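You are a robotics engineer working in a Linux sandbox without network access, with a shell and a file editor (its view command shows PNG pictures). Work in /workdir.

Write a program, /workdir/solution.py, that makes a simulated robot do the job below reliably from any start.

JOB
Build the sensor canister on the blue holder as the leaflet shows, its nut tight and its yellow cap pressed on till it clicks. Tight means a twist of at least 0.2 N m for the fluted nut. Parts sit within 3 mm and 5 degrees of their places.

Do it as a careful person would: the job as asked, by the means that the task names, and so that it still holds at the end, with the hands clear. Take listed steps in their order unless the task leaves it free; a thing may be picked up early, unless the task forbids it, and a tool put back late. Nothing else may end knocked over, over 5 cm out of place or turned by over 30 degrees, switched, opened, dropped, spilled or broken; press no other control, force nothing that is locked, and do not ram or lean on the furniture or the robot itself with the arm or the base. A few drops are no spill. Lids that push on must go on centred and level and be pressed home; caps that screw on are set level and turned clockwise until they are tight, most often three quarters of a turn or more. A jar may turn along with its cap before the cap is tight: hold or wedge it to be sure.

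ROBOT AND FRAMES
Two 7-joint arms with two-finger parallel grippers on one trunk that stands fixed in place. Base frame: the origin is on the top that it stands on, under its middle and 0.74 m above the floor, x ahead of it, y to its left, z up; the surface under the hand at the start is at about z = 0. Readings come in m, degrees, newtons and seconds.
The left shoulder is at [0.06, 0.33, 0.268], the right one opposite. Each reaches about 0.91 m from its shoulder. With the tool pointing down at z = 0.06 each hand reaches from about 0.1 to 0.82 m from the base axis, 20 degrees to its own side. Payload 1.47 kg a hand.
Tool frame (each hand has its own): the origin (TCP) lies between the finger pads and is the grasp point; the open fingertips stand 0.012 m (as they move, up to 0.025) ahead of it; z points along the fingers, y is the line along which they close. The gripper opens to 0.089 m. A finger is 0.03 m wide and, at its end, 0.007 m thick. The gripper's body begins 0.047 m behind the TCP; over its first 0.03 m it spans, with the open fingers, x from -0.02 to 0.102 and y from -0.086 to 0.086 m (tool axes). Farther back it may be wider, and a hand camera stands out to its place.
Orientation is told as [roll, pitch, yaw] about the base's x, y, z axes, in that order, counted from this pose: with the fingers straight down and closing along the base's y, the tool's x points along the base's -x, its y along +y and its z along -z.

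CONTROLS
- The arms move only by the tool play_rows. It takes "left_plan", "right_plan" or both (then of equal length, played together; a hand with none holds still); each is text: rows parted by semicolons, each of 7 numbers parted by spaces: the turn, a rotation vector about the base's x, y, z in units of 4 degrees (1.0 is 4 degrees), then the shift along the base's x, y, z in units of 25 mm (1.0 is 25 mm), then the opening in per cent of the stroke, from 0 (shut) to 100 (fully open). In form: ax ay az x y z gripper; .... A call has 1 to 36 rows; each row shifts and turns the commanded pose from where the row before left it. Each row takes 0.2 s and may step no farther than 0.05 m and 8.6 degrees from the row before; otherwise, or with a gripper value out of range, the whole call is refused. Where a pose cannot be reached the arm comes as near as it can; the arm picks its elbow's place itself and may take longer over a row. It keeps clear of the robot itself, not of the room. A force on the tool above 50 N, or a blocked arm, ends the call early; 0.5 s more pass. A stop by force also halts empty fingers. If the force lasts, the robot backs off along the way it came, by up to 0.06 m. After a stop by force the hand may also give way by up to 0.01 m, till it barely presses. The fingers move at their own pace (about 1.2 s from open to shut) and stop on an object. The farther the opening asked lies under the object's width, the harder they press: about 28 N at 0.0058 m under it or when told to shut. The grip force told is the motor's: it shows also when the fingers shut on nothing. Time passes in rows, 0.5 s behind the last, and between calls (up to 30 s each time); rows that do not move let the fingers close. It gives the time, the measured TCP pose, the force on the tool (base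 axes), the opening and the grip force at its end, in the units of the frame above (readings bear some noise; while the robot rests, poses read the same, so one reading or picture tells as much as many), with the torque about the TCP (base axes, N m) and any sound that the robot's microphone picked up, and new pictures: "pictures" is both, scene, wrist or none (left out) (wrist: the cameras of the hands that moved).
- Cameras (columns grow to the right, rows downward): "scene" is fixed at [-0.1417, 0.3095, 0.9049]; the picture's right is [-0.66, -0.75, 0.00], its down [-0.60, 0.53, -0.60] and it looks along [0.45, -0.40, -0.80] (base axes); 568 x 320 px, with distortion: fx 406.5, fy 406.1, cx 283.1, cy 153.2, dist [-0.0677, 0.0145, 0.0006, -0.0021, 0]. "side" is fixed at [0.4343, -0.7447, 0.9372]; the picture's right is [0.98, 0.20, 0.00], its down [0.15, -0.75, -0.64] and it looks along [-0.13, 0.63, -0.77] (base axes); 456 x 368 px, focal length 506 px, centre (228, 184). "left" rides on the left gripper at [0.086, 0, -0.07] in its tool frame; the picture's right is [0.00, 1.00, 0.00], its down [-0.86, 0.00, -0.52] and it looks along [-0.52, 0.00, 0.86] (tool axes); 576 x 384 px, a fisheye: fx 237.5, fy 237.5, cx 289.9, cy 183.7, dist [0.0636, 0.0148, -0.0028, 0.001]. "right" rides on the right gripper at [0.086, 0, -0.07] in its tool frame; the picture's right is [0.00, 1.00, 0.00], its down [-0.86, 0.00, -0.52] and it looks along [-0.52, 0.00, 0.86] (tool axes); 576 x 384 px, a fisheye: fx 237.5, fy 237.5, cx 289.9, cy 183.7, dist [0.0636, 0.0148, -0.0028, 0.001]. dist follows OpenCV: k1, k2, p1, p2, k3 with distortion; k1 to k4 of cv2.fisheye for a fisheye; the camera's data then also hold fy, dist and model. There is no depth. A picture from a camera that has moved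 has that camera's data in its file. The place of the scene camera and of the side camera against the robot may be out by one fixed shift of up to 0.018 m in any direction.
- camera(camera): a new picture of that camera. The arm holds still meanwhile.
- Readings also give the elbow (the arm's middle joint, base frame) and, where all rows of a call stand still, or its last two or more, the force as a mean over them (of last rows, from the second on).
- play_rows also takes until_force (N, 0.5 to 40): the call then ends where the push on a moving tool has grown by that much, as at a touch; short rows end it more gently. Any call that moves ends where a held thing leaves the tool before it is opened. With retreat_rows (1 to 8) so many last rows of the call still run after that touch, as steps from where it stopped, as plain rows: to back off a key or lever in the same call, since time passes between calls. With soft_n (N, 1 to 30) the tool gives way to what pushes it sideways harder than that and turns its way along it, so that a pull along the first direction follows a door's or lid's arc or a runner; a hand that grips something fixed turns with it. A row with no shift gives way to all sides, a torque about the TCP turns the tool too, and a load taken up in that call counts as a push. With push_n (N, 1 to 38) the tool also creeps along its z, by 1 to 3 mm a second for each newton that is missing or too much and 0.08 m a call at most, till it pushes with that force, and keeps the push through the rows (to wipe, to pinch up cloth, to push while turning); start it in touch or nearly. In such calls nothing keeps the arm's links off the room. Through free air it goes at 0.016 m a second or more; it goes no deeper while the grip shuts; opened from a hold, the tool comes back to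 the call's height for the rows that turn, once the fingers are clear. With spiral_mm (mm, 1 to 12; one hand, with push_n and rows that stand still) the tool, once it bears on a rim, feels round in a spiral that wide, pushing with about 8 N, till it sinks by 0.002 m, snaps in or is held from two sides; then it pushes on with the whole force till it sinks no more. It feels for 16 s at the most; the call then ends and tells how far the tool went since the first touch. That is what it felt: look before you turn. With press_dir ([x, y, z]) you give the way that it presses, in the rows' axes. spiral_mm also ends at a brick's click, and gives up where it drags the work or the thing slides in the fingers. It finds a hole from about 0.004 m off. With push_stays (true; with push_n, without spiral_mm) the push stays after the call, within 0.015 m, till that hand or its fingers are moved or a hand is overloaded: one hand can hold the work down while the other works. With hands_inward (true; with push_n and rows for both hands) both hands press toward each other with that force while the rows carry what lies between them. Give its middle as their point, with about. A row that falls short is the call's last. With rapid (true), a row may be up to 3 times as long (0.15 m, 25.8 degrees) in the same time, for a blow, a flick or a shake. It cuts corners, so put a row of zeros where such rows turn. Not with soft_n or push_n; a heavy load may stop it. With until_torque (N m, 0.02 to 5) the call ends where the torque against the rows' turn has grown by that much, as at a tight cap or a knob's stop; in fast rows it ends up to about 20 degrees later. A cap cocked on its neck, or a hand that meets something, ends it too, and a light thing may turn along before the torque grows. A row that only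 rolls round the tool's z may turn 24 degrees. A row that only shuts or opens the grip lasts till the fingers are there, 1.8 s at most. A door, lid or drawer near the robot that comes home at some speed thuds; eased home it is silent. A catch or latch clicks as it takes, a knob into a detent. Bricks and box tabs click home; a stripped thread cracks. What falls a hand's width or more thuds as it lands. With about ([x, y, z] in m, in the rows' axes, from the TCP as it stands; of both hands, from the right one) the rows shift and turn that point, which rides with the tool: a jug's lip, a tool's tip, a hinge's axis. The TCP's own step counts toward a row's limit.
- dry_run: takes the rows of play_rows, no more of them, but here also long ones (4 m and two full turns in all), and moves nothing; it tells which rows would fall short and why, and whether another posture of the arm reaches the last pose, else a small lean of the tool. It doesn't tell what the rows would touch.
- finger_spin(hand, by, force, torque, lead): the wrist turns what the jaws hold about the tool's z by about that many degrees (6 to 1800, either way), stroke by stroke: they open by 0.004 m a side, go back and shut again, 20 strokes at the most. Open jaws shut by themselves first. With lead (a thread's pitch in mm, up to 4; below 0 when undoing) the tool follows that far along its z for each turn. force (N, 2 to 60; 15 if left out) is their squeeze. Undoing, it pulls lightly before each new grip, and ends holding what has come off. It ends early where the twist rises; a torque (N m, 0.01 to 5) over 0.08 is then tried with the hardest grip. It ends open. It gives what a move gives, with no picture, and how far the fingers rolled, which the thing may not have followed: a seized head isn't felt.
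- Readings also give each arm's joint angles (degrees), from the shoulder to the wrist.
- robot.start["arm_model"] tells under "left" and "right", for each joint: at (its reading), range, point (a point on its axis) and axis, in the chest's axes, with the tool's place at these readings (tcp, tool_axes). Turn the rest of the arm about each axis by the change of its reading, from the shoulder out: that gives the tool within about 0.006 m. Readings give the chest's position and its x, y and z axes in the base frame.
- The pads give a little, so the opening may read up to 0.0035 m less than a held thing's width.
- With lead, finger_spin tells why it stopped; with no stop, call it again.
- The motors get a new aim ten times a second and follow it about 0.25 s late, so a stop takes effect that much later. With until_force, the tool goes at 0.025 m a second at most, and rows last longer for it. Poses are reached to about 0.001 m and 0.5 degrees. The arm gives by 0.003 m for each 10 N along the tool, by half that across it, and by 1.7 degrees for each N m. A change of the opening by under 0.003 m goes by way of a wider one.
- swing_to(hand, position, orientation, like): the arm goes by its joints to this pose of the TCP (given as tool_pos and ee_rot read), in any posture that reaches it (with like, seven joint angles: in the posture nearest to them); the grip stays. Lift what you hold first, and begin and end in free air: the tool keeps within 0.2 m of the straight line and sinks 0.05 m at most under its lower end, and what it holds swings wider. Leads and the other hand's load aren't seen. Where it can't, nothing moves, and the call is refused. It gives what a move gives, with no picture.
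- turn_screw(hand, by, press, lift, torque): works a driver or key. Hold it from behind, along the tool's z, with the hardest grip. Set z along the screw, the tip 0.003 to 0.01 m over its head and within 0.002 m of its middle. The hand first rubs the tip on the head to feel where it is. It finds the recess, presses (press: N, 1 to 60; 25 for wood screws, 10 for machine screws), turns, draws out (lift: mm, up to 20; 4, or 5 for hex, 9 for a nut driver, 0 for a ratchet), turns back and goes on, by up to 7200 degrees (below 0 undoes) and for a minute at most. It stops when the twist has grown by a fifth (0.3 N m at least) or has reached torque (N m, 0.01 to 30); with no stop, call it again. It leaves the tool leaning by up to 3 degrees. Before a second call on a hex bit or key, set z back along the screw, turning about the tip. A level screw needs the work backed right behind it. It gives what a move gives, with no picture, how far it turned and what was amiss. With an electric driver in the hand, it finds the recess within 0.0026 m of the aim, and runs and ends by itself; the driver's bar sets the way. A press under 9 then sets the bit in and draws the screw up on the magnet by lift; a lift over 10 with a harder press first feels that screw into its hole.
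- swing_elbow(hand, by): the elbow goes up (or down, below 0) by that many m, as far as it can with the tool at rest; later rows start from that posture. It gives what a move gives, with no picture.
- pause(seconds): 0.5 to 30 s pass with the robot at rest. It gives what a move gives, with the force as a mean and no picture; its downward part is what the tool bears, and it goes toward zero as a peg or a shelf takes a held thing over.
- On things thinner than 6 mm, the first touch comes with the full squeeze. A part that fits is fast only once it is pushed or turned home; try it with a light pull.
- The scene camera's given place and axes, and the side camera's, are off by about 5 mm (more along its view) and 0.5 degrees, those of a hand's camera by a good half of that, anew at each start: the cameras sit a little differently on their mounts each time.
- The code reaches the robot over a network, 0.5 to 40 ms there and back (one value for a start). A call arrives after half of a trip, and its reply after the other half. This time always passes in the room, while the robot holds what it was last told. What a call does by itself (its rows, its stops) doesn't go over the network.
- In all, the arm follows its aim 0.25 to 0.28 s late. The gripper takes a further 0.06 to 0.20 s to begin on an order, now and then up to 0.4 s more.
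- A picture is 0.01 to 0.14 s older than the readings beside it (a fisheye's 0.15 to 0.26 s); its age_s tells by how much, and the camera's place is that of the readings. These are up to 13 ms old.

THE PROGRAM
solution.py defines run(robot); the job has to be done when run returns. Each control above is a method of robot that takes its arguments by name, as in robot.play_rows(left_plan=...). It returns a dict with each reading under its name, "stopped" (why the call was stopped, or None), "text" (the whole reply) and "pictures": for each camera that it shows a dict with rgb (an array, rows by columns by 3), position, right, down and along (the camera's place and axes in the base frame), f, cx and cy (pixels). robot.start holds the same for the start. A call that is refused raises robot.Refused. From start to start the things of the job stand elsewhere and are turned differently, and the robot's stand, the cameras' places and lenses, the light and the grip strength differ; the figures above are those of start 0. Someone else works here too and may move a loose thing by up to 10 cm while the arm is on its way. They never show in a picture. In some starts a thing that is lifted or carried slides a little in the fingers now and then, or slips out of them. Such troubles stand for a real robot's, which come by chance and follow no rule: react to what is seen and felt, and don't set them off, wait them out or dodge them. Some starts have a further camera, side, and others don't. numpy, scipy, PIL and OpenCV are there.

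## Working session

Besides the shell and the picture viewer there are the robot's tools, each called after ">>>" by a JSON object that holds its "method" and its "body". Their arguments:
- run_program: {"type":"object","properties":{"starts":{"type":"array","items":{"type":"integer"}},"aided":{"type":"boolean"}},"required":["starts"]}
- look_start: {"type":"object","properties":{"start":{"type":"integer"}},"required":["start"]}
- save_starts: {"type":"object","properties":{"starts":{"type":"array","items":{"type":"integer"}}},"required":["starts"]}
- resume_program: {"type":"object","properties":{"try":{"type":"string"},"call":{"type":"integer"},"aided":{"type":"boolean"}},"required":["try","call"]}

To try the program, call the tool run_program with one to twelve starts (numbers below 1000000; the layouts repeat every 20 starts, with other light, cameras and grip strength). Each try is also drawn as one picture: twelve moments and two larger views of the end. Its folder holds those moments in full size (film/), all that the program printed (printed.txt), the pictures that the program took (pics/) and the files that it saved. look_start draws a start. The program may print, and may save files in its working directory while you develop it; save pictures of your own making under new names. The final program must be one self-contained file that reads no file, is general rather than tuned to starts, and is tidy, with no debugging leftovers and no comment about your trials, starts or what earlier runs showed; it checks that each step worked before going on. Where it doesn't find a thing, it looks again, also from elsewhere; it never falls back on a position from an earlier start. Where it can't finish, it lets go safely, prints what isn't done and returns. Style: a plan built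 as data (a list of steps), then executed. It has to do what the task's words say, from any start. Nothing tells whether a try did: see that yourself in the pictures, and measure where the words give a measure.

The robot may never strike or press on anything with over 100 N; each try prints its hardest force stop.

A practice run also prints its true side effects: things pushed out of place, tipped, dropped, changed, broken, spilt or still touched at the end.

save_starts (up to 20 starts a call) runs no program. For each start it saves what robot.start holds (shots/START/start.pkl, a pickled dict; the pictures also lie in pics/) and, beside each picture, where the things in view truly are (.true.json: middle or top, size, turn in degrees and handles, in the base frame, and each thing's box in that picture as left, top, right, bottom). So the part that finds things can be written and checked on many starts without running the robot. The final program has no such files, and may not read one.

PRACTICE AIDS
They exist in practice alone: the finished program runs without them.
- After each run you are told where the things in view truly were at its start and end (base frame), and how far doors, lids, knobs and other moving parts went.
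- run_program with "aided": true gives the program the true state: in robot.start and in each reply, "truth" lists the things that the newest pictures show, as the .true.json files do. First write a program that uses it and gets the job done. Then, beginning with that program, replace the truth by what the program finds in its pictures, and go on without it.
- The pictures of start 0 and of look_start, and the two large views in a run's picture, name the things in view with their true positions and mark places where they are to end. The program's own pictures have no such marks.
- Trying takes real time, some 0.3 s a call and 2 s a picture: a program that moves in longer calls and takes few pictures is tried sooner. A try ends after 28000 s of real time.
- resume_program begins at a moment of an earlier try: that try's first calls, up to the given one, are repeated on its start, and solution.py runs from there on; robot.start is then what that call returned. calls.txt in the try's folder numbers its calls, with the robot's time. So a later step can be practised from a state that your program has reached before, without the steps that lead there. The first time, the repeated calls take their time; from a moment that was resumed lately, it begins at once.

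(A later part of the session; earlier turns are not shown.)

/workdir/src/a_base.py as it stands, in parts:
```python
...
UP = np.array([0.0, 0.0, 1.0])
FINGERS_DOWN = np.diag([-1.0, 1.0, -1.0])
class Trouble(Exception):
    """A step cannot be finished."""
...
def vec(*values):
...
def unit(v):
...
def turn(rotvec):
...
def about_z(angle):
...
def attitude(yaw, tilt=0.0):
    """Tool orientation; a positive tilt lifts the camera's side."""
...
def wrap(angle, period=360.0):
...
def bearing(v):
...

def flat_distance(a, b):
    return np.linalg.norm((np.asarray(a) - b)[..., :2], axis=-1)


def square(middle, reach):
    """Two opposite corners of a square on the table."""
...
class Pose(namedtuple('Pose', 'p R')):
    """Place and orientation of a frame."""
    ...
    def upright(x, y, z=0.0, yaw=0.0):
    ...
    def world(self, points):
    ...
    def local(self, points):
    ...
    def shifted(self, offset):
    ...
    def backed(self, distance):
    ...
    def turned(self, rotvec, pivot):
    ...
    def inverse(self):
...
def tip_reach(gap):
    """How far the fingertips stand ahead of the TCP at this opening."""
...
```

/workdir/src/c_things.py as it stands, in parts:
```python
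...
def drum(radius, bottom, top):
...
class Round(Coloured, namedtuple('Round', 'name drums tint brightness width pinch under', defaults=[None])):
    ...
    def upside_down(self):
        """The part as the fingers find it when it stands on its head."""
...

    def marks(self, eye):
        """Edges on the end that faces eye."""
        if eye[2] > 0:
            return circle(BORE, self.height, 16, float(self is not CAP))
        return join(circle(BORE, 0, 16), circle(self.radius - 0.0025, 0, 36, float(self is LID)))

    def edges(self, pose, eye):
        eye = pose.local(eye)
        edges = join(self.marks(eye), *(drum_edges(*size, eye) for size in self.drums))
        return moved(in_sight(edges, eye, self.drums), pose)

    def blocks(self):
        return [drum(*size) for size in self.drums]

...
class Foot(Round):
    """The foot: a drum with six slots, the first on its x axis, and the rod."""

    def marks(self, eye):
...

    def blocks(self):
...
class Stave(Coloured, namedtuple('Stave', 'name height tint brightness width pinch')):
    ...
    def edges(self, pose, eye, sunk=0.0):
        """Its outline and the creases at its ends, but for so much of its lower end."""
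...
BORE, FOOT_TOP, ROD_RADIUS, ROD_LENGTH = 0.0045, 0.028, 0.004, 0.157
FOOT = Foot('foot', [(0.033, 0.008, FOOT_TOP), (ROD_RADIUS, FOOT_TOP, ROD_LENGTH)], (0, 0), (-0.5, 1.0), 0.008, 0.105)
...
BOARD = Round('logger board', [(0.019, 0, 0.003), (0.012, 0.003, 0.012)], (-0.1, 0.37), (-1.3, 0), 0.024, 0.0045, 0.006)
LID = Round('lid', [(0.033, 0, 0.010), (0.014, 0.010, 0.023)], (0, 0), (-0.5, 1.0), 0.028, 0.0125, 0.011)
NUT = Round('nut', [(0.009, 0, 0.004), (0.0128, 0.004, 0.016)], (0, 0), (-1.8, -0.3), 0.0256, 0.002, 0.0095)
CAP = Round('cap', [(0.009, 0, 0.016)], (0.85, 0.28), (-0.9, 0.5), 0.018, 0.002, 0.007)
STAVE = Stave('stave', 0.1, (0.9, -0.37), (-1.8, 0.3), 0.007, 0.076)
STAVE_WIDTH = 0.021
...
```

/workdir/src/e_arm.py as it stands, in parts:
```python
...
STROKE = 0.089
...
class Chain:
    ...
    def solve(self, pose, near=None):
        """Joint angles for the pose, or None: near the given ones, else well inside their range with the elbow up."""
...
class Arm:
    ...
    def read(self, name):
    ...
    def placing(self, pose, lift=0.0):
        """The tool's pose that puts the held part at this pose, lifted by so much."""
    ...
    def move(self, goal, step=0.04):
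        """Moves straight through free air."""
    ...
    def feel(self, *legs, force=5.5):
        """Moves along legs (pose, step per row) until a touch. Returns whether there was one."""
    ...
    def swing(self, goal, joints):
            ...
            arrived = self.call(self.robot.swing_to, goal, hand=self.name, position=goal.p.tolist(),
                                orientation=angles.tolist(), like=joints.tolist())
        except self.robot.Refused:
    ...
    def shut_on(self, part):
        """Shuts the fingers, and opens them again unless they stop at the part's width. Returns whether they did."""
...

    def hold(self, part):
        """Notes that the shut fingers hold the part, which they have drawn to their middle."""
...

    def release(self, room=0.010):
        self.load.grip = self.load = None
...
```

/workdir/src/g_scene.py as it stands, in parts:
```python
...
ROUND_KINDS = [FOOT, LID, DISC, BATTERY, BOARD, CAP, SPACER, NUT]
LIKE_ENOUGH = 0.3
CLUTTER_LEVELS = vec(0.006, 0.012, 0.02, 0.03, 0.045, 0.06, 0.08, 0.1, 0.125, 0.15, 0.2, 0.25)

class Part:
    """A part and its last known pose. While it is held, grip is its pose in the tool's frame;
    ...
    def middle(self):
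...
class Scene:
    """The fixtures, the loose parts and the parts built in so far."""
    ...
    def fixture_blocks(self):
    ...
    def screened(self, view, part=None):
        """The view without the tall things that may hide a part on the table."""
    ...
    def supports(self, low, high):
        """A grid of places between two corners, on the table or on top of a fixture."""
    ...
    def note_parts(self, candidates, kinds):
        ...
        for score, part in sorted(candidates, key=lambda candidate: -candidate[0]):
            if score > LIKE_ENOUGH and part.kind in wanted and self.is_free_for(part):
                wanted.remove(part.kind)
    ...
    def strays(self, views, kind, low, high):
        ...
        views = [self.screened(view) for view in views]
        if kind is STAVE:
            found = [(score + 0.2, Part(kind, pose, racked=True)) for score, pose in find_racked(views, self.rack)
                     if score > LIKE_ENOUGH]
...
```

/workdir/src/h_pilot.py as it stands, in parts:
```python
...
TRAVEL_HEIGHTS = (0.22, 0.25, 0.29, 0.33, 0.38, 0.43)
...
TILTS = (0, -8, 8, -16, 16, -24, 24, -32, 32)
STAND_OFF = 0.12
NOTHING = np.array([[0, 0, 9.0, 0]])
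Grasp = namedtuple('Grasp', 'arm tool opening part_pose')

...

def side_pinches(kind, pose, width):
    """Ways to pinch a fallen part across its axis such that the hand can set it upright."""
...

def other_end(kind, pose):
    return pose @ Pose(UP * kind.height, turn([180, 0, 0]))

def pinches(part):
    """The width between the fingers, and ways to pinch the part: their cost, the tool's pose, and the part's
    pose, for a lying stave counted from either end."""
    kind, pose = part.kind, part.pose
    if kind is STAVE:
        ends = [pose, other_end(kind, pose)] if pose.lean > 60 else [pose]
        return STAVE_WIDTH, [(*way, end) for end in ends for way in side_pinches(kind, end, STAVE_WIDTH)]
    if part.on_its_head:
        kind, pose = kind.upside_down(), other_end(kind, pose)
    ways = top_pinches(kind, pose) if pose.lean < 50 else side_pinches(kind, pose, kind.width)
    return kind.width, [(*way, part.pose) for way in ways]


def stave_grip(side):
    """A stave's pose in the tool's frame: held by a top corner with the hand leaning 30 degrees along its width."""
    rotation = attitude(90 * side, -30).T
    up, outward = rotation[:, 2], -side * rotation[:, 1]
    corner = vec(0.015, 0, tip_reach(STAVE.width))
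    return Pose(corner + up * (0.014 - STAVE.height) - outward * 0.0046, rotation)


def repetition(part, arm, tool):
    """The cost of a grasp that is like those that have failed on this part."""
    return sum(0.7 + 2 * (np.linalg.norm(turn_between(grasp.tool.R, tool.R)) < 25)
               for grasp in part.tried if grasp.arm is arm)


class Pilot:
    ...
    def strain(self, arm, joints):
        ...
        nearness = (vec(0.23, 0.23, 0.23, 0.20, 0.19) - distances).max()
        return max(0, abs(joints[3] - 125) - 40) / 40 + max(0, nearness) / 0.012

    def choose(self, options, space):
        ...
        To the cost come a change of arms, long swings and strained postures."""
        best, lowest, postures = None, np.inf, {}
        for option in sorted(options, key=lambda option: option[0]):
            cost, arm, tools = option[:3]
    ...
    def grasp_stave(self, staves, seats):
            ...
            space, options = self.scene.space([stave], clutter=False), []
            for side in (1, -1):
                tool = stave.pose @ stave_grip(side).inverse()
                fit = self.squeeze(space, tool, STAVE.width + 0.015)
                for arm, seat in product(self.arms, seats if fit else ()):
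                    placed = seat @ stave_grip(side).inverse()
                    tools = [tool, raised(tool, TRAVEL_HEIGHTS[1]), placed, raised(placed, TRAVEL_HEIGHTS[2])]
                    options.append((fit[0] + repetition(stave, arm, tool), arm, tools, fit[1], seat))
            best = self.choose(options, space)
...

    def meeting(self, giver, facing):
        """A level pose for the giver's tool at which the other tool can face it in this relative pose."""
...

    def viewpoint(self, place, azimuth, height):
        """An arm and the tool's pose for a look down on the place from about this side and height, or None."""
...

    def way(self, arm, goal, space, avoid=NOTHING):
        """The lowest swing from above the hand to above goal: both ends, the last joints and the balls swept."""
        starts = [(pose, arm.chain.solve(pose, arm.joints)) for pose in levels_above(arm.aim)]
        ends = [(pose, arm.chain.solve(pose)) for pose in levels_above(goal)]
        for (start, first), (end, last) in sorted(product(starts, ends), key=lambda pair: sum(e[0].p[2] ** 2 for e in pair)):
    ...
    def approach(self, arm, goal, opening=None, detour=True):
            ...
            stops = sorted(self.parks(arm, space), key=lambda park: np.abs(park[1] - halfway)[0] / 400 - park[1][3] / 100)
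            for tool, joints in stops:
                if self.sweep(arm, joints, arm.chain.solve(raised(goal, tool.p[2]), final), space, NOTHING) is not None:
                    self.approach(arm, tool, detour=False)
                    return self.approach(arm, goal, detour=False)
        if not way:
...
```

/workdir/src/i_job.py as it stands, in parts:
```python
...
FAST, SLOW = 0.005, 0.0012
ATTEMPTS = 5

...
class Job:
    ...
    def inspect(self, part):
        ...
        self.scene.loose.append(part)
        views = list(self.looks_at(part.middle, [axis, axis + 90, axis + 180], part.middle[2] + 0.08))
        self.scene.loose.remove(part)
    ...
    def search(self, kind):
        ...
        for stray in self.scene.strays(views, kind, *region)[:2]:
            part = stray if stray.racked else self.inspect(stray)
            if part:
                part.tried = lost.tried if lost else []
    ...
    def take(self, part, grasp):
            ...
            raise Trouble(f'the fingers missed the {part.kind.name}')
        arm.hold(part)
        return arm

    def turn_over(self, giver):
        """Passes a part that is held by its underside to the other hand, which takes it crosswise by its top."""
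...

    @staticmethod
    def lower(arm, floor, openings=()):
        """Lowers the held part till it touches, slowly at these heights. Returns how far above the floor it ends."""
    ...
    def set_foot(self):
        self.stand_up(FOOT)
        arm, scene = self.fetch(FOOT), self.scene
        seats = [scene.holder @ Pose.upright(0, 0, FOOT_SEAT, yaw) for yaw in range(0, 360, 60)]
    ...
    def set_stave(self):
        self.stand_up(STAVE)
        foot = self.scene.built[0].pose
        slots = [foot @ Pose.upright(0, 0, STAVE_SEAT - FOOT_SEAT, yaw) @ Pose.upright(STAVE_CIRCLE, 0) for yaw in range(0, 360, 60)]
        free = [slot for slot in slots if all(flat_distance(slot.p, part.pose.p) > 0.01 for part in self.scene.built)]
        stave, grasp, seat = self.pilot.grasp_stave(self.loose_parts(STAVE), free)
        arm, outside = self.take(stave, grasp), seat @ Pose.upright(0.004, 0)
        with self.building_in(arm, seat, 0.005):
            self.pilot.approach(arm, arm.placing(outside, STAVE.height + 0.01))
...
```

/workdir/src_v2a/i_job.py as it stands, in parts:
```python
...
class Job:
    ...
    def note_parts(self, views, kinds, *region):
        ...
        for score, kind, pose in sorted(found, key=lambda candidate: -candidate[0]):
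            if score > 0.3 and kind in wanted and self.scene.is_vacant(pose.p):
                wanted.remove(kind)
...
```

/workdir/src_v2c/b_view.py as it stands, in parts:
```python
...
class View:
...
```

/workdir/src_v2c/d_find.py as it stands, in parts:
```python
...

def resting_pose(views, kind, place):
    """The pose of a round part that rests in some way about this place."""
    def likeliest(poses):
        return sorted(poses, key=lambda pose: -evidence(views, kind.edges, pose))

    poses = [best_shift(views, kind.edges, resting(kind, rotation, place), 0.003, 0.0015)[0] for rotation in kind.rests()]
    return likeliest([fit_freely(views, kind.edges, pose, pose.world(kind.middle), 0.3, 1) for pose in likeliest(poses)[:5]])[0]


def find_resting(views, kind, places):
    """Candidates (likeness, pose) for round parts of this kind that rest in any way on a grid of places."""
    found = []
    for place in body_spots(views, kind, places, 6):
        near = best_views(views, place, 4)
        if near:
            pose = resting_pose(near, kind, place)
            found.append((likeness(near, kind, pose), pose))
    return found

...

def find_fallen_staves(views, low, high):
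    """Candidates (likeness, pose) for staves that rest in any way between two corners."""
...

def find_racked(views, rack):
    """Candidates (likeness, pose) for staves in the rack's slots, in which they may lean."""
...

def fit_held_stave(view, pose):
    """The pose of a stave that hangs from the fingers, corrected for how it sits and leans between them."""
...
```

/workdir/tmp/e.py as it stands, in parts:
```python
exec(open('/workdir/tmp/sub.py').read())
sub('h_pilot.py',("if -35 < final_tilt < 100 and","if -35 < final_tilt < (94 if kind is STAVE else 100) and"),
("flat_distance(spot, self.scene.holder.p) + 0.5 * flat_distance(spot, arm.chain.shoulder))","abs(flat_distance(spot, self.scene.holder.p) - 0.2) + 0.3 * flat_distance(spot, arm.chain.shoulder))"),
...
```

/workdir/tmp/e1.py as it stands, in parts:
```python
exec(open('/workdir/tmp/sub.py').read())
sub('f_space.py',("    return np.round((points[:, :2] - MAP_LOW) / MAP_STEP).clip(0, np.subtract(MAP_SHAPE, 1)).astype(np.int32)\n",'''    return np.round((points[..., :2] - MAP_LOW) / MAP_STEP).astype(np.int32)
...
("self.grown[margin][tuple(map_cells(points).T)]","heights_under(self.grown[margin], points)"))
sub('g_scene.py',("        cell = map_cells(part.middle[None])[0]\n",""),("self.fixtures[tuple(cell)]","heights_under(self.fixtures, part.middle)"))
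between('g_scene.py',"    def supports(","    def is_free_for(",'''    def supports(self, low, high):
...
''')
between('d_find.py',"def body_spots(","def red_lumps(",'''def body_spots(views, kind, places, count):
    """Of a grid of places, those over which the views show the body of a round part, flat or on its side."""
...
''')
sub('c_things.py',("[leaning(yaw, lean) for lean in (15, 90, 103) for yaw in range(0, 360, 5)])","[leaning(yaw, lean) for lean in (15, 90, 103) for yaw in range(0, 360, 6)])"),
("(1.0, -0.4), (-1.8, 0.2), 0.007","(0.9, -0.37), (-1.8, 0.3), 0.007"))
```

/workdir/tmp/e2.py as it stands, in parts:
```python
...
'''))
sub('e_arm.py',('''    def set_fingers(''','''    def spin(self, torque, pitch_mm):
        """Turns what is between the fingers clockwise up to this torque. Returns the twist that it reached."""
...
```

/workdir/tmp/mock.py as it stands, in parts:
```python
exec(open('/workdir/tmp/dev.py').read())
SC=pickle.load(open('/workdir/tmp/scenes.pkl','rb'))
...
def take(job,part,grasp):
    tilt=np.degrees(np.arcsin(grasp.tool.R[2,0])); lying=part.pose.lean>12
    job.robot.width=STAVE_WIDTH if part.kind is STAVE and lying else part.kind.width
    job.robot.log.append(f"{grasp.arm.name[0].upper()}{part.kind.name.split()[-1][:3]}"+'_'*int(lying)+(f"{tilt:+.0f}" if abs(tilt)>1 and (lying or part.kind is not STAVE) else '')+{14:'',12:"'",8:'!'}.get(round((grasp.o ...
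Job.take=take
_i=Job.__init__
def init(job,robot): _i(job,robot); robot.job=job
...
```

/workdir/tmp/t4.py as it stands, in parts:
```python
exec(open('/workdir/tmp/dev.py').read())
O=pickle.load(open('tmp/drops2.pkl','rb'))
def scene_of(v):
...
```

View /workdir/tmp/v.png

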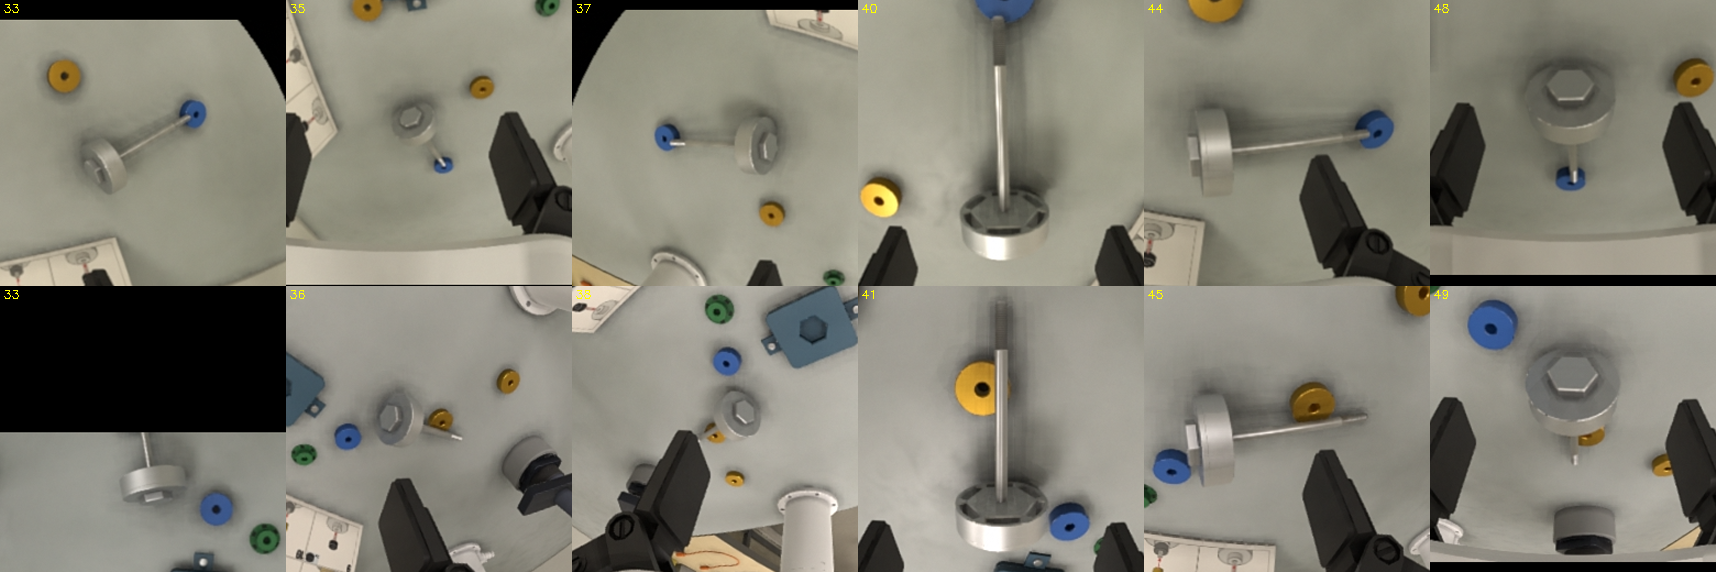

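```bash
cd /workdir
cat > tmp/m2.py <<'E'
def run(robot):
    job=Job(robot); survey(job); sc=job.scene; P=job.pilot
    sc.loose=[p for p in sc.loose if p.kind in (LID,NUT,CAP)]; sc.built=[Part(FOOT,sc.holder.shifted(UP*.006))]
    space=sc.space(clutter=False); foot=sc.built[0].pose
    for arm in job.arms:
        t=''
        for yaw in range(0,360,60):
            seat=foot @ Pose.upright(0, 0, STAVE_SEAT - FOOT_SEAT, yaw) @ Pose.upright(STAVE_CIRCLE, 0); n=0
            for side in (1,-1):
                tool=seat@stave_grip(side).inverse(); js=[P.posture(arm,x,space) for x in (tool,raised(tool,TRAVEL_HEIGHTS[2]))]
                n+=all(j is not None and P.strain(arm,j)<2 for j in js)
            t+=str(n)
        robot.log.append(arm.name[0]+t)
    robot.log.append(str(sc.holder.p[:2]))
E
M2=tmp/m2.py timeout 500 python tmp/mock.py | cut -d' ' -f1,6- | paste - -
```

```text
0 l222222 r222222 [ 0.36 -0.05]	1 l222222 r222222 [0.36 0.  ]
2 l222222 r222221 [ 0.31 -0.1 ]	3 l222222 r222222 [ 0.36 -0.05]
4 l222222 r222222 [ 0.36 -0.05]	5 l111111 r222212 [ 0.43 -0.21]
6 l222222 r222222 [0.36 0.  ]	7 l111111 r222212 [ 0.43 -0.21]
8 l222222 r222222 [ 0.36 -0.05]	9 l222222 r222221 [ 0.31 -0.1 ]
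10 l222222 r222222 [ 0.31 -0.05]	11 l111111 r222212 [ 0.43 -0.21]
12 l111111 r222212 [ 0.43 -0.21]	13 l222222 r221121 [ 0.26 -0.1 ]
14 l222222 r222221 [ 0.31 -0.1 ]	15 l222222 r222221 [ 0.36 -0.1 ]
16 l111111 r222212 [ 0.43 -0.21]	17 l222222 r222222 [ 0.36 -0.05]
18 l122122 r222222 [ 0.36 -0.14]	19 l222222 r222222 [ 0.31 -0.05]
```

```bash
cd /workdir && python - <<'E'
exec(open('tmp/sub.py').read())
between('d_find.py','def resting_pose(','def find_resting(','''def resting_pose(views, kind, place):
    """The pose of a round part that rests in some way about this place."""
    def likeliest(poses):
        return sorted(poses, key=lambda pose: -evidence(views, kind.edges, pose))

    def fitted(pose):
        return fit_freely(views, kind.edges, pose, pose.world(kind.middle), 0.3, 1)

    rests = [best_shift(views, kind.edges, resting(kind, rotation, place), 0.003, 0.0015)[0] for rotation in kind.rests()]
    best = likeliest(map(fitted, likeliest(rests)[:5]))[0]
    if kind is FOOT and best.lean > 50:
        pivot, across = best.world(kind.middle), unit(np.cross(UP, best.R[:, 2]))
        best = likeliest(best.turned(UP * a + across * b, pivot) for a, b in product(range(-6, 7), range(-10, 11)))[0]
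        best = fitted(likeliest(best @ Pose.upright(0, 0, 0, roll) for roll in range(0, 60, 6))[0])
    return best


''')
between('d_find.py','def find_racked(','def fit_held_stave(','')
between('c_things.py','''    def marks(self, eye):
        arc''','''    def blocks(self):
        return [drum(0.0175''','''    def marks(self, eye):
        arc = circle(0.030, FOOT_TOP, 60)
        slot = join(line([0.0214, -0.009, FOOT_TOP], [0.0214, 0.009, FOOT_TOP], 5),
                    Edges(*(field[[-3, -1, 1, 3]] for field in arc)),
                    *(line([0.0235, y, FOOT_TOP], [0.026, y, FOOT_TOP], 2) for y in (-0.0118, 0.0118)))
        sixth = slot if eye[2] > FOOT_TOP else line([0.015, -0.006, 0], [0.015, 0.006, 0], 4, float(eye[2] < 0))
        return join(*(moved(sixth, Pose.upright(0, 0, 0, yaw)) for yaw in range(0, 360, 60)))

''')
sub('c_things.py',('"""The foot: a drum with six slots, the first on its x axis, and the rod."""','"""The foot: a hexagonal boss, a drum with six slots, the first on its x axis, and the rod."""'))
between('g_scene.py',"        if kind is STAVE:\n            found = [(score + 0.2",None,'''        found = find_staves(views, low, high) if kind is STAVE else find_resting(views, kind, self.supports(low, high))
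        parts = [Part(kind, pose) for score, pose in sorted(found, key=lambda candidate: -candidate[0]) if score > LIKE_ENOUGH]
        return list(filter(self.is_free_for, parts))
''')
sub('d_find.py',("def find_fallen_staves(","def find_staves("))
E
cat > tmp/t5.py <<'E'
exec(open('/workdir/tmp/dev.py').read())
def scene_of(v):
    sc=Scene([vec(.06,.33,.268),vec(.06,-.33,.268)]); d=v.d
    sc.holder,sc.rack,sc.leaflet=(Pose(*d[k]) for k in ('holder','rack','leaflet')); sc.loose=[p for p in v.loose if p.kind is not FOOT]; sc.built=v.built
    sc.fixtures=height_map(sc.fixture_blocks()); return sc
O=pickle.load(open('tmp/drops2.pkl','rb')); ims=[]
for run,ks in (('025_start3',(33,35,37)),('025_start3',(40,44,48)),('025_start11',(33,36,38)),('025_start11',(41,45,49)),(O[16]['run'],O[16]['ks']),(O[25]['run'],O[25]['ks'])):
    V=[lv(run,k) for k in ks]; sc=scene_of(V[0]); V=[sc.screened(v) for v in V]
    T=[t for v in V for t in v.T if 'foot' in t['name']][0]; c=np.array(T['centre']); t0=time.time()
    F=find_resting(V,FOOT,sc.supports(*square(c,0.13)))
    print(run,ks,T['tilt'],[(round(s,2),((p.world(UP*.0785)-c)*1000).round(1),round(p.lean,1)) for s,p in sorted(F,key=lambda f:-f[0])[:2]],'t%.0f'%(time.time()-t0),flush=True)
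    p=max(F,key=lambda f:f[0])[1]; v=V[1]; ims.append(crop(v,c,FOOT.edges(p,v.camera.p),half=110,scale=1.8))
show(ims,3)
E
timeout 570 python tmp/t5.py
```

```text
025_start3 (33, 35, 37) 97 [(np.float64(0.41), array([0.5, 0.7, 0.9]), np.float64(96.5)), (np.float64(0.19), array([  4.3, -15.2,   4.1]), np.float64(92.5))] t62
025_start3 (40, 44, 48) 97 [(np.float64(0.46), array([0.6, 0.7, 0.1]), np.float64(97.3)), (np.float64(0.11), array([68.9, 12. ,  5.9]), np.float64(90.0))] t53
025_start11 (33, 36, 38) 101 [(np.float64(0.53), array([-0.1,  0.2,  1.1]), np.float64(100.6)), (np.float64(0.09), array([-165. ,  -20.2,   15.4]), np.float64(87.1))] t24
025_start11 (41, 45, 49) 101 [(np.float64(0.42), array([0. , 0.2, 0.5]), np.float64(101.3)), (np.float64(0.31), array([-11.5,  69.7,  13.2]), np.float64(89.7))] t64
024_start14 [148, 150, 152] 103 [(np.float64(0.44), array([0.1, 1.3, 0.3]), np.float64(102.9)), (np.float64(0.18), array([-1.6, -9.9,  3.1]), np.float64(102.2))] t34
024_start17 [139, 141, 143] 90 [(np.float64(0.35), array([-0.3, -0.5,  0.3]), np.float64(90.2)), (np.float64(0.18), array([21.7, 28.5, -6.6]), np.float64(92.7))] t58
```

View /workdir/tmp/v.png

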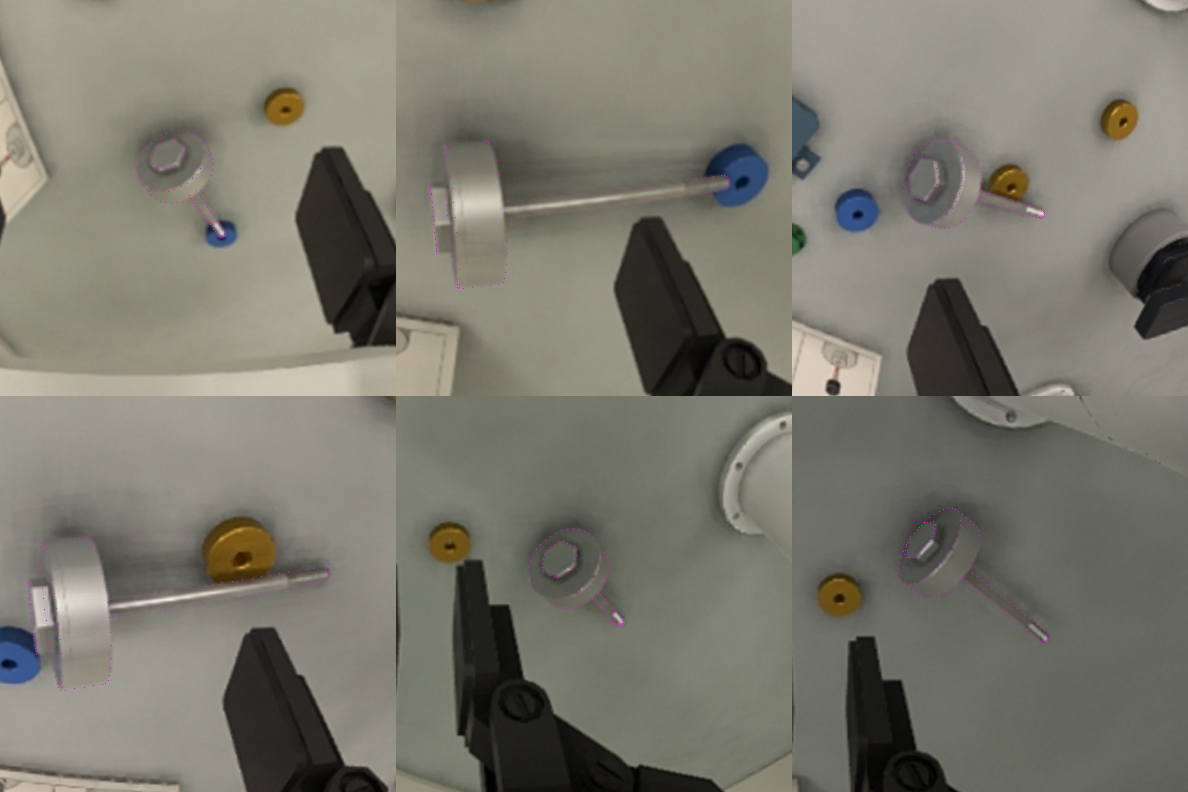

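```bash
cd /workdir && python - <<'E'
exec(open('tmp/sub.py').read())
sub('g_scene.py',("key=lambda candidate: -candidate[0]) if score > LIKE_ENOUGH]\n        return list","key=lambda candidate: -candidate[0]) if score > 0.25]\n        return list"),
("LIKE_ENOUGH = 0.3\n",""),("score > LIKE_ENOUGH and","score > 0.3 and"))
between('h_pilot.py','def side_pinches(','def other_end(','''def side_pinches(kind, pose):
    """Ways to pinch a lying round part across its axis such that the hand can set it upright."""
    heights = {0.12: 0, 0.11: 0.3, 0.13: 0.8} if kind is FOOT else {kind.pinch + 0.015: 0, kind.pinch + 0.005: 1}
    for side, height, (cost, tilt, depth) in product((0, 180), heights, BITES):
        rotation, final_tilt = attitude(bearing(pose.R[:, 2]) + side, tilt), tilt + (pose.lean if side else -pose.lean)
        if -35 < final_tilt < 100:
            place = pose.world(UP * height) - rotation @ vec(0, 0, tip_reach(kind.width) - depth)
            yield cost + abs(final_tilt) / 90 + heights[height], Pose(place, rotation)


def stave_pinches(pose):
    """Ways to pinch a fallen stave such that its upper end stays free for the other hand."""
    heights = {0.015: 0, 0.005: 0.5, 0.03: 0.5, 0.045: 1.2}
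    for side, height, (cost, tilt, depth) in product((0, 180), heights, BITES):
        rotation = attitude(bearing(pose.R[:, 2]) + side, tilt)
        tool = Pose(pose.world(UP * height) - rotation @ vec(0, 0, tip_reach(STAVE_WIDTH) - depth), rotation)
        ends = tool.local(pose.world([0 * UP, STAVE.height * UP]))
        if ends[1, 2] > 0 and ends[0, 2] > -0.02:
            yield cost + heights[height] + 0.5 * (ends[1, 0] > 0), tool


''')
between('h_pilot.py','def pinches(','def repetition(','''def pinches(part):
    """The width between the fingers, and ways to pinch the part: their cost, the tool's pose, and the part's
    pose, for a stave counted from either end."""
    kind, pose = part.kind, part.pose
    if kind is STAVE:
        return STAVE_WIDTH, [(*way, end) for end in (pose, other_end(kind, pose)) for way in stave_pinches(end)]
    if part.on_its_head:
        kind, pose = kind.upside_down(), other_end(kind, pose)
    return kind.width, [(*way, part.pose) for way in (top_pinches if pose.lean < 50 else side_pinches)(kind, pose)]


def stave_hands():
    """The tool's poses in a stave's frame that hold it by a top corner, leaning 30 degrees along its width."""
    for side in (1, -1):
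        rotation = attitude(90 * side, -30)
        yield Pose(vec(0, -0.0046 * side, STAVE.height - 0.014) - rotation @ vec(0.015, 0, tip_reach(STAVE.width)), rotation)


def crosswise_hands(part):
    """The tool's poses in a part's frame that take it by its top from a hand that holds it by its underside."""
    kind = part.kind
    height = max(kind.pinch, kind.under + 0.0015) + tip_reach(kind.width)
    return [Pose(UP * height, attitude(bearing(part.grip.R[1]) + side)) for side in (0, 180)]


''')
sub('h_pilot.py',("STAND_OFF = 0.12\n",'''BITES = [(0.002 / bite + abs(tilt) / 16, tilt, depth)
         for tilt, depth in product(TILTS, (0.010, 0.007, 0.0045, 0.0023, 0.0013, -0.001))
         for bite in [depth + 0.008 * np.sin(np.radians(abs(tilt)))] if bite > 0.001]
STAND_OFF = 0.12
'''),
('''            for side in (1, -1):
                tool = stave.pose @ stave_grip(side).inverse()
''','''            for hand in stave_hands():
                tool = stave.pose @ hand
'''),
('''                    placed = seat @ stave_grip(side).inverse()
                    tools = [tool, raised(tool, TRAVEL_HEIGHTS[1]), placed, raised(placed, TRAVEL_HEIGHTS[2])]
''','''                    tools = [tool, raised(tool, TRAVEL_HEIGHTS[1]), seat @ hand, raised(seat @ hand, TRAVEL_HEIGHTS[2])]
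'''),
("        best, lowest, postures = None, np.inf, {}\n","        best, lowest, postures = None, TOO_COSTLY, {}\n"),
("STAND_OFF = 0.12\n","STAND_OFF = 0.12\nTOO_COSTLY = 16\n"),
("max(0, nearness) / 0.012","max(0, nearness) / 0.012 + TOO_COSTLY * (nearness > 0.045)"))
between('h_pilot.py','    def meeting(','    def viewpoint(','''    def meeting(self, giver, hands):
        """A pose in free air for the held part, and one of these poses in its frame for the other arm's tool."""
        space, taker, held = self.scene.space(), self.other(giver), giver.load.grip.inverse()
        across, options = giver.chain.shoulder - taker.chain.shoulder, []
        for hand in hands:
            palms = held.backed(0.1).p - hand.backed(0.1).p
            level = Rotation.align_vectors([across], [palms])[0].as_matrix()
            for x, y, swivel, roll in product((0.45, 0.39, 0.33), (0, -0.1, 0.1), (0, -20, 20), range(0, 360, 30)):
                rotation = about_z(swivel) @ turn(unit(across) * roll) @ level
                pose = Pose(vec(x, y, 0.36), rotation)
                upward = sum((rotation @ tool.R)[2] @ vec(-0.2, 0, 1) for tool in (held, hand))
                options.append((upward - 20 * np.linalg.norm(palms) - 3 * x + 3 * abs(y) + abs(swivel) / 100, pose, hand))
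        for _, pose, hand in sorted(options, key=lambda option: option[0]):
            if all(space.clears_hand(tool, STROKE, 0.03) and self.posture(arm, tool, space) is not None
                   for arm, end in ((giver, pose @ held), (taker, pose @ hand)) for tool in (end.backed(STAND_OFF), end)):
                return pose, hand
        raise Trouble('there is no room for the hands to meet')

    def hands_for(self, arm, seats):
        """Those of the holds on a stave with which the arm reaches one of the seats."""
        space = self.scene.space(clutter=False)
        return [hand for hand in stave_hands()
                if self.choose([(0, arm, [seat @ hand, raised(seat @ hand, TRAVEL_HEIGHTS[2])]) for seat in seats], space)]

''')
sub('h_pilot.py',('''    def way(self, arm, goal, space, avoid=NOTHING):
        """The lowest swing from above the hand to above goal: both ends, the last joints and the balls swept."""
        starts = [(pose, arm.chain.solve(pose, arm.joints)) for pose in levels_above(arm.aim)]
''','''    def way(self, arm, goal, space, avoid=NOTHING, origin=None):
        """The lowest swing from above the hand, or above an origin (pose, joints), to above goal:
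        both ends, the last joints and the balls swept."""
        tool, joints = origin or (arm.aim, arm.joints)
        starts = [(pose, arm.chain.solve(pose, joints)) for pose in levels_above(tool)]
'''),
('''            for tool, joints in stops:
                if self.sweep(arm, joints, arm.chain.solve(raised(goal, tool.p[2]), final), space, NOTHING) is not None:
                    self.approach(arm, tool, detour=False)
''','''            for stop in stops:
                if self.way(arm, goal, space, origin=stop) and self.way(arm, stop[0], space):
                    self.approach(arm, stop[0], detour=False)
'''))
between('i_job.py','    def turn_over(','    @staticmethod\n    def lower(','''    def hand_over(self, giver, hands):
        """Passes the held part to the other arm, whose tool takes it at one of these poses. Returns that arm."""
        part, taker = giver.load, self.pilot.other(giver)
        pose, hand = self.pilot.meeting(giver, hands)
        self.pilot.reach(giver, giver.placing(pose).backed(STAND_OFF))
        self.pilot.reach(taker, (pose @ hand).backed(STAND_OFF), max(part.kind.width + 0.012, 0.03))
        giver.move(giver.placing(pose))
        pose = giver.load_pose
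        taker.move((pose @ hand).backed(0.03))
        passed = not taker.feel((pose @ hand, 0.002)) and taker.shut_on(part)
        if passed:
            giver.release()
            taker.hold(part, pose)
        for arm in (giver, taker):
            arm.move(arm.aim.backed(STAND_OFF))
        if not passed:
            raise Trouble(f'the {taker.name} hand cannot take over the {part.kind.name}')
        return taker

    def fetch(self, kind):
        """Picks up a part of this kind and turns it over if it stands on its head. Returns the arm that holds it."""
        part = self.loose_parts(kind)[0]
        try:
            grasp = self.pilot.grasp(part)
        except Trouble:
            part.lost_at = part.middle
            raise
        arm = self.take(part, grasp)
        return self.hand_over(arm, crosswise_hands(part)) if part.on_its_head else arm

    def fetch_stave(self, seats):
        """Picks up a stave, a fallen one by way of the other hand. Returns the arm that holds it and a seat for it."""
        staves = self.loose_parts(STAVE)
        if staves[0].pose.lean < 12:
            stave, grasp, seat = self.pilot.grasp_stave(staves, seats)
            return self.take(stave, grasp), seat
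        arm = self.fetch(STAVE)
        arm = self.hand_over(arm, self.pilot.hands_for(self.pilot.other(arm), seats))
        return arm, self.pilot.best_seat(arm, seats, self.scene.space(self.scene.built, clutter=False))

''')
sub('i_job.py',("        arm.hold(part)\n","        arm.hold(part, part.pose)\n"),
("        self.stand_up(FOOT)\n",'''        foot = self.loose_parts(FOOT)[0]
        if foot.pose.lean > 12:
            self.put_down(self.fetch(FOOT))
            foot.lost_at = foot.middle
'''),
("        self.stand_up(STAVE)\n",""),
('''        stave, grasp, seat = self.pilot.grasp_stave(self.loose_parts(STAVE), free)
        arm, outside = self.take(stave, grasp), seat @ Pose.upright(0.004, 0)
''','''        arm, seat = self.fetch_stave(free)
        stave, outside = arm.load, seat @ Pose.upright(0.004, 0)
'''),
("part.middle[2] + 0.08))","max(0.135, 1.5 * part.kind.height)))"),
("            part = stray if stray.racked else self.inspect(stray)\n","            part = self.inspect(stray)\n"),
("ATTEMPTS = 5","ATTEMPTS = 8"))
between('e_arm.py','    def hold(','    def release(','''    def hold(self, part, pose):
        """Notes that the shut fingers hold a part that was at this pose, and have drawn it to their middle."""
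        grip = self.tool.inverse() @ pose
        if part.kind is STAVE:
            grip = grip @ Pose.upright(0, 0, 0, wrap(bearing(grip.R[1]) - 90 * (self.gap > 0.014), 180))
        part.grip = grip.shifted(-grip.world(UP * part.kind.pinch) * (0, 1, 0))
        self.load, self.load_width = part, self.gap

''')
E
python - <<'E'
exec(open('/workdir/tmp/dev.py').read())
def stave_grip(side):
    rotation = attitude(90 * side, -30).T
    up, outward = rotation[:, 2], -side * rotation[:, 1]
    corner = vec(0.015, 0, tip_reach(STAVE.width))
    return Pose(corner + up * (0.014 - STAVE.height) - outward * 0.0046, rotation)
for s,h in zip((1,-1),stave_hands()): g=stave_grip(s).inverse(); print(g.p*1000,h.p*1000,np.abs(g.R-h.R).max())
E
grep -n "Gimbal\|as_euler" /workdir/src/*.py
```

```text
[  0.    -4.14 115.21] [  0.    -4.14 115.21] 0.0
[  0.     4.14 115.21] [  0.     4.14 115.21] 0.0
/workdir/src/e_arm.py:148:        angles = Rotation.from_matrix(goal.R @ FINGERS_DOWN).as_euler('xyz', degrees=True)
```

```bash
cd /workdir && python - <<'E'
exec(open('tmp/sub.py').read())
sub('e_arm.py',("        angles = Rotation.from_matrix(goal.R @ FINGERS_DOWN).as_euler('xyz', degrees=True)\n",""),("orientation=angles.tolist()","orientation=roll_pitch_yaw(goal.R @ FINGERS_DOWN)"))
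sub('a_base.py',('''def flat_distance(''','''def roll_pitch_yaw(rotation):
    yaw = bearing(rotation[:, 0])
    rest = about_z(-yaw) @ rotation
    return [float(angle) for angle in (bearing([rest[1, 1], -rest[1, 2]]), bearing([rest[0, 0], -rest[2, 0]]), yaw)]


def flat_distance('''))
s=open('tmp/mock.py').read()
s=s.replace("_i=Job.__init__","""_ho=Job.hand_over
def ho(job,giver,hands):
    job.robot.width=giver.load.kind.width; job.robot.log.append('<'); a=_ho(job,giver,hands); job.robot.log.append('>'); return a
Job.hand_over=ho
_me=Pilot.meeting
def me(P,giver,hands):
    pose,hand=_me(P,giver,hands); g=giver.placing(pose); t=pose@hand
    giver.robot.log.append('%.0f'%(1000*np.linalg.norm(g.backed(.1).p-t.backed(.1).p))); return pose,hand
Pilot.meeting=me
_fo=Pilot.follow
_i=Job.__init__""")
s=s.replace("job.robot.width=STAVE_WIDTH if part.kind is STAVE and lying else part.kind.width","job.robot.width=pinches(part)[0] if lying else part.kind.width")
open('tmp/mock.py','w').write(s)
open('tmp/mock_flip.py','w').write('''def run(robot):
    job=Job(robot); survey(job); sc=job.scene; rng=np.random.default_rng(robot.n)
    sc.loose=[p for p in sc.loose if p.kind in (BOARD,LID,NUT,CAP)]; sc.built=[Part(FOOT,sc.holder.shifted(UP*.006))]
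    get=lambda k:[p for p in sc.loose if p.kind is k][0]
    def attempt(f,*a):
        try: f(*a)
        except Trouble as t:
            robot.log.append(f'[{t}]')
            for arm in job.arms:
                if arm.load: sc.loose.remove(arm.load); arm.release()
    def flip(k,*args): p=get(k); p.pose=other_end(k,p.pose); attempt(job.thread_on,k,*args)
    flip(BOARD,0.082)
    for k in range(6):
        for _ in range(100):
            R=about_z(rng.uniform(0,360))@turn([0,90,0])@about_z(rng.choice([0,180]))
            p=Part(STAVE,Pose(sc.rack.world(vec(rng.uniform(-.11,.11),rng.uniform(-.13,.13),0.0035+.018*(k==0)))-R@STAVE.middle,R))
            if sc.space().clears(np.vstack(p.blocks())+UP*.001,0.003) and (k or np.abs(sc.rack.local(p.middle))[:2].max()<.04): break
        sc.loose.append(p); n=len(robot.log); attempt(job.set_stave)
        if p in sc.loose: sc.loose.remove(p); robot.log.append(str((sc.rack.local(p.middle)[:2]*1000).round())+str(round(bearing(sc.rack.R.T@p.pose.R[:,2]))))
    flip(CAP,0.156)
''')
E
python -c "
exec(open('/workdir/tmp/dev.py').read())
for R in list(Rotation.random(200).as_matrix())+[attitude(90,90)@FINGERS_DOWN,attitude(-70,-90)@FINGERS_DOWN]: assert np.abs(Rotation.from_euler('xyz',roll_pitch_yaw(R),degrees=True).as_matrix()-R).max()<1e-6
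"; sed -i 's/\[:330\]/[:520]/' tmp/mock.py; (M2=tmp/mock_flip.py timeout 560 python tmp/mock.py 0 1 2 3 5 > tmp/o1.txt 2>&1 &); M2=tmp/mock_flip.py timeout 560 python tmp/mock.py 7 9 13 18 12 > tmp/o2.txt 2>&1; sleep 20; cat tmp/o1.txt tmp/o2.txt
```

```text
0 sim 410 cpu 22.9 Lboa_ < 251 ~r > Rsta_! < 230 ~l > Rsta_ ~r < 230 ~l > ~r Rsta_ ~r < 230 ~l ~l > ~r Lsta_' < 238 ~r > ~l Rsta_' < 230 ~l > Rsta_' ~r < 230 ~l > ~r Rcap_-16 ~r < 252 ~l > ~r
1 sim 348 cpu 22.0 Lboa_ < 251 ~r > Rsta_! < 230 ~l > Rsta_-8 ~r < 205 ~l > ~r Lsta_ < 230 ~r > ~l Rsta_ < 230 ~l > ~r [no hand can get at the stave] [ 75. -29.]83 Lsta_+8' < 224 ~r > Rcap_-16 < 252 ~l >
2 sim 356 cpu 17.4 Lboa_' < 251 ~r > Rsta_! < 230 ~l > ~r Lsta_ < 230 ~r > ~l Rsta_! < 218 ~l > ~r Rsta_+16 ~r < 202 ~l > ~r [no hand can get at the stave] [ 23. 122.]-9 Lsta_ < 206 ~r > Rcap_ < 252 ~l > ~r
3 sim 367 cpu 21.8 Lboa_ < 251 ~r > Rsta_! < 230 ~l > Lsta_ ~r < 230 ~r > ~l [no hand can get at the stave] [ 14. 121.]160 Rsta_ < 230 ~l > ~r Lsta_ < 230 ~r > Rsta_ < 218 ~l > ~r Rcap_-16 ~r < 252 ~l > ~r
5 sim 437 cpu 24.1 Lboa_ < 251 ~r > Rsta_-8' < 253 ~l > ~r Rsta_ ~r < 230 ~l > ~r Rsta_ ~r < 238 ~l ~l > ~r Rsta_+8 ~r < 216 ~l > ~r Rsta_+8 ~r < 216 ~l > ~r Rsta_ ~r < 230 ~l > ~r Rcap_-16' ~r < 252 ~l > ~r
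7 sim 429 cpu 29.5 Lboa_' < 251 ~r > Rsta_! < 230 ~l > ~r Rsta_ ~r < 230 ~l ~l > ~r Rsta_' ~r < 206 ~l > ~r Rsta_ ~r < 218 ~l ~l > ~r Rsta_' ~r < 238 ~l ~l > ~r Rsta_ ~r < 238 ~l ~l > ~r Rcap_ ~r < 252 ~l > ~r
9 sim 418 cpu 28.3 Lboa_ < 251 ~r > Rsta_! < 230 ~l > Rsta_ ~r < 230 ~l > ~r Rsta_-16 ~r < 258 ~l ~l > ~r Rsta_ ~r < 230 ~l > ~r Rsta_+8 ~r < 244 ~l ~l > ~r Rsta_-16' ~r < 258 ~l > ~r Rcap_ ~r < 252 ~l > ~r
13 sim 314 cpu 30.8 Lboa_ < 251 ~r > Rsta_! < 230 ~l > ~r Rsta_' ~r < 230 ~l ~l > ~r Rsta_ ~r < 230 ~l > ~r [no hand can get at the stave] [90. 72.]-90 Rsta_ ~r < 230 ~l > ~r [no hand can get at the stave] [ 69. -46.]-94 Rcap_-24 ~r < 251 ~l ~l > ~r
Traceback (most recent call last):
  File "/workdir/tmp/mock.py", line 68, in <module>
    r=Fake(n); r.n=n; t0=time.time(); run(r); print(n,'sim %.0f cpu %.1f'%(r.t,time.time()-t0),' '.join(r.log))
                                      ~~~^^^
  File "<string>", line 20, in run
  File "<string>", line 11, in flip
  File "<string>", line 6, in attempt
  File "/workdir/src/i_job.py", line 277, in thread_on
    arm, floor = self.fetch(kind), max(height, LOWEST_ON_ROD)
                 ~~~~~~~~~~^^^^^^
  File "/workdir/src/i_job.py", line 164, in fetch
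    return self.hand_over(arm, crosswise_hands(part)) if part.on_its_head else arm
           ~~~~~~~~~~~~~~^^^^^^^^^^^^^^^^^^^^^^^^^^^^
  File "/workdir/tmp/mock.py", line 52, in ho
    job.robot.width=giver.load.kind.width; job.robot.log.append('<'); a=_ho(job,giver,hands); job.robot.log.append('>'); return a
                                                                        ~~~^^^^^^^^^^^^^^^^^
  File "/workdir/src/i_job.py", line 142, in hand_over
    giver.move(giver.placing(pose))
    ~~~~~~~~~~^^^^^^^^^^^^^^^^^^^^^
  File "/workdir/src/e_arm.py", line 131, in move
    if not self.play(self.way_to(goal, step, eased=True)):
           ~~~~~~~~~^^^^^^^^^^^^^^^^^^^^^^^^^^^^^^^^^^^^^
  File "/workdir/src/e_arm.py", line 116, in play
    if not self.call(self.robot.play_rows, batch[-1], **{f'{self.name}_plan': plan}, **options):
           ~~~~~~~~~^^^^^^^^^^^^^^^^^^^^^^^^^^^^^^^^^^^^^^^^^^^^^^^^^^^^^^^^^^^^^^^^^^^^^^^^^^^
  File "/workdir/src/e_arm.py", line 95, in call
    reply = control(**arguments)
  File "/workdir/tmp/mock.py", line 21, in play_rows
    assert q is not None and (np.abs(q[6])<175),(p,q)
           ^^^^^^^^^^^^^^^^^^^^^^^^^^^^^^^^^^^^
AssertionError: (Pose(p=array([0.35, 0.09, 0.36]), R=array([[-0.76, -0.5 ,  0.42],
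       [-0.38, -0.18, -0.91],
       [ 0.53, -0.85, -0.05]])), array([  18.74,  -53.67,    0.  ,  168.14,  108.14,   49.67, -178.02]))
```

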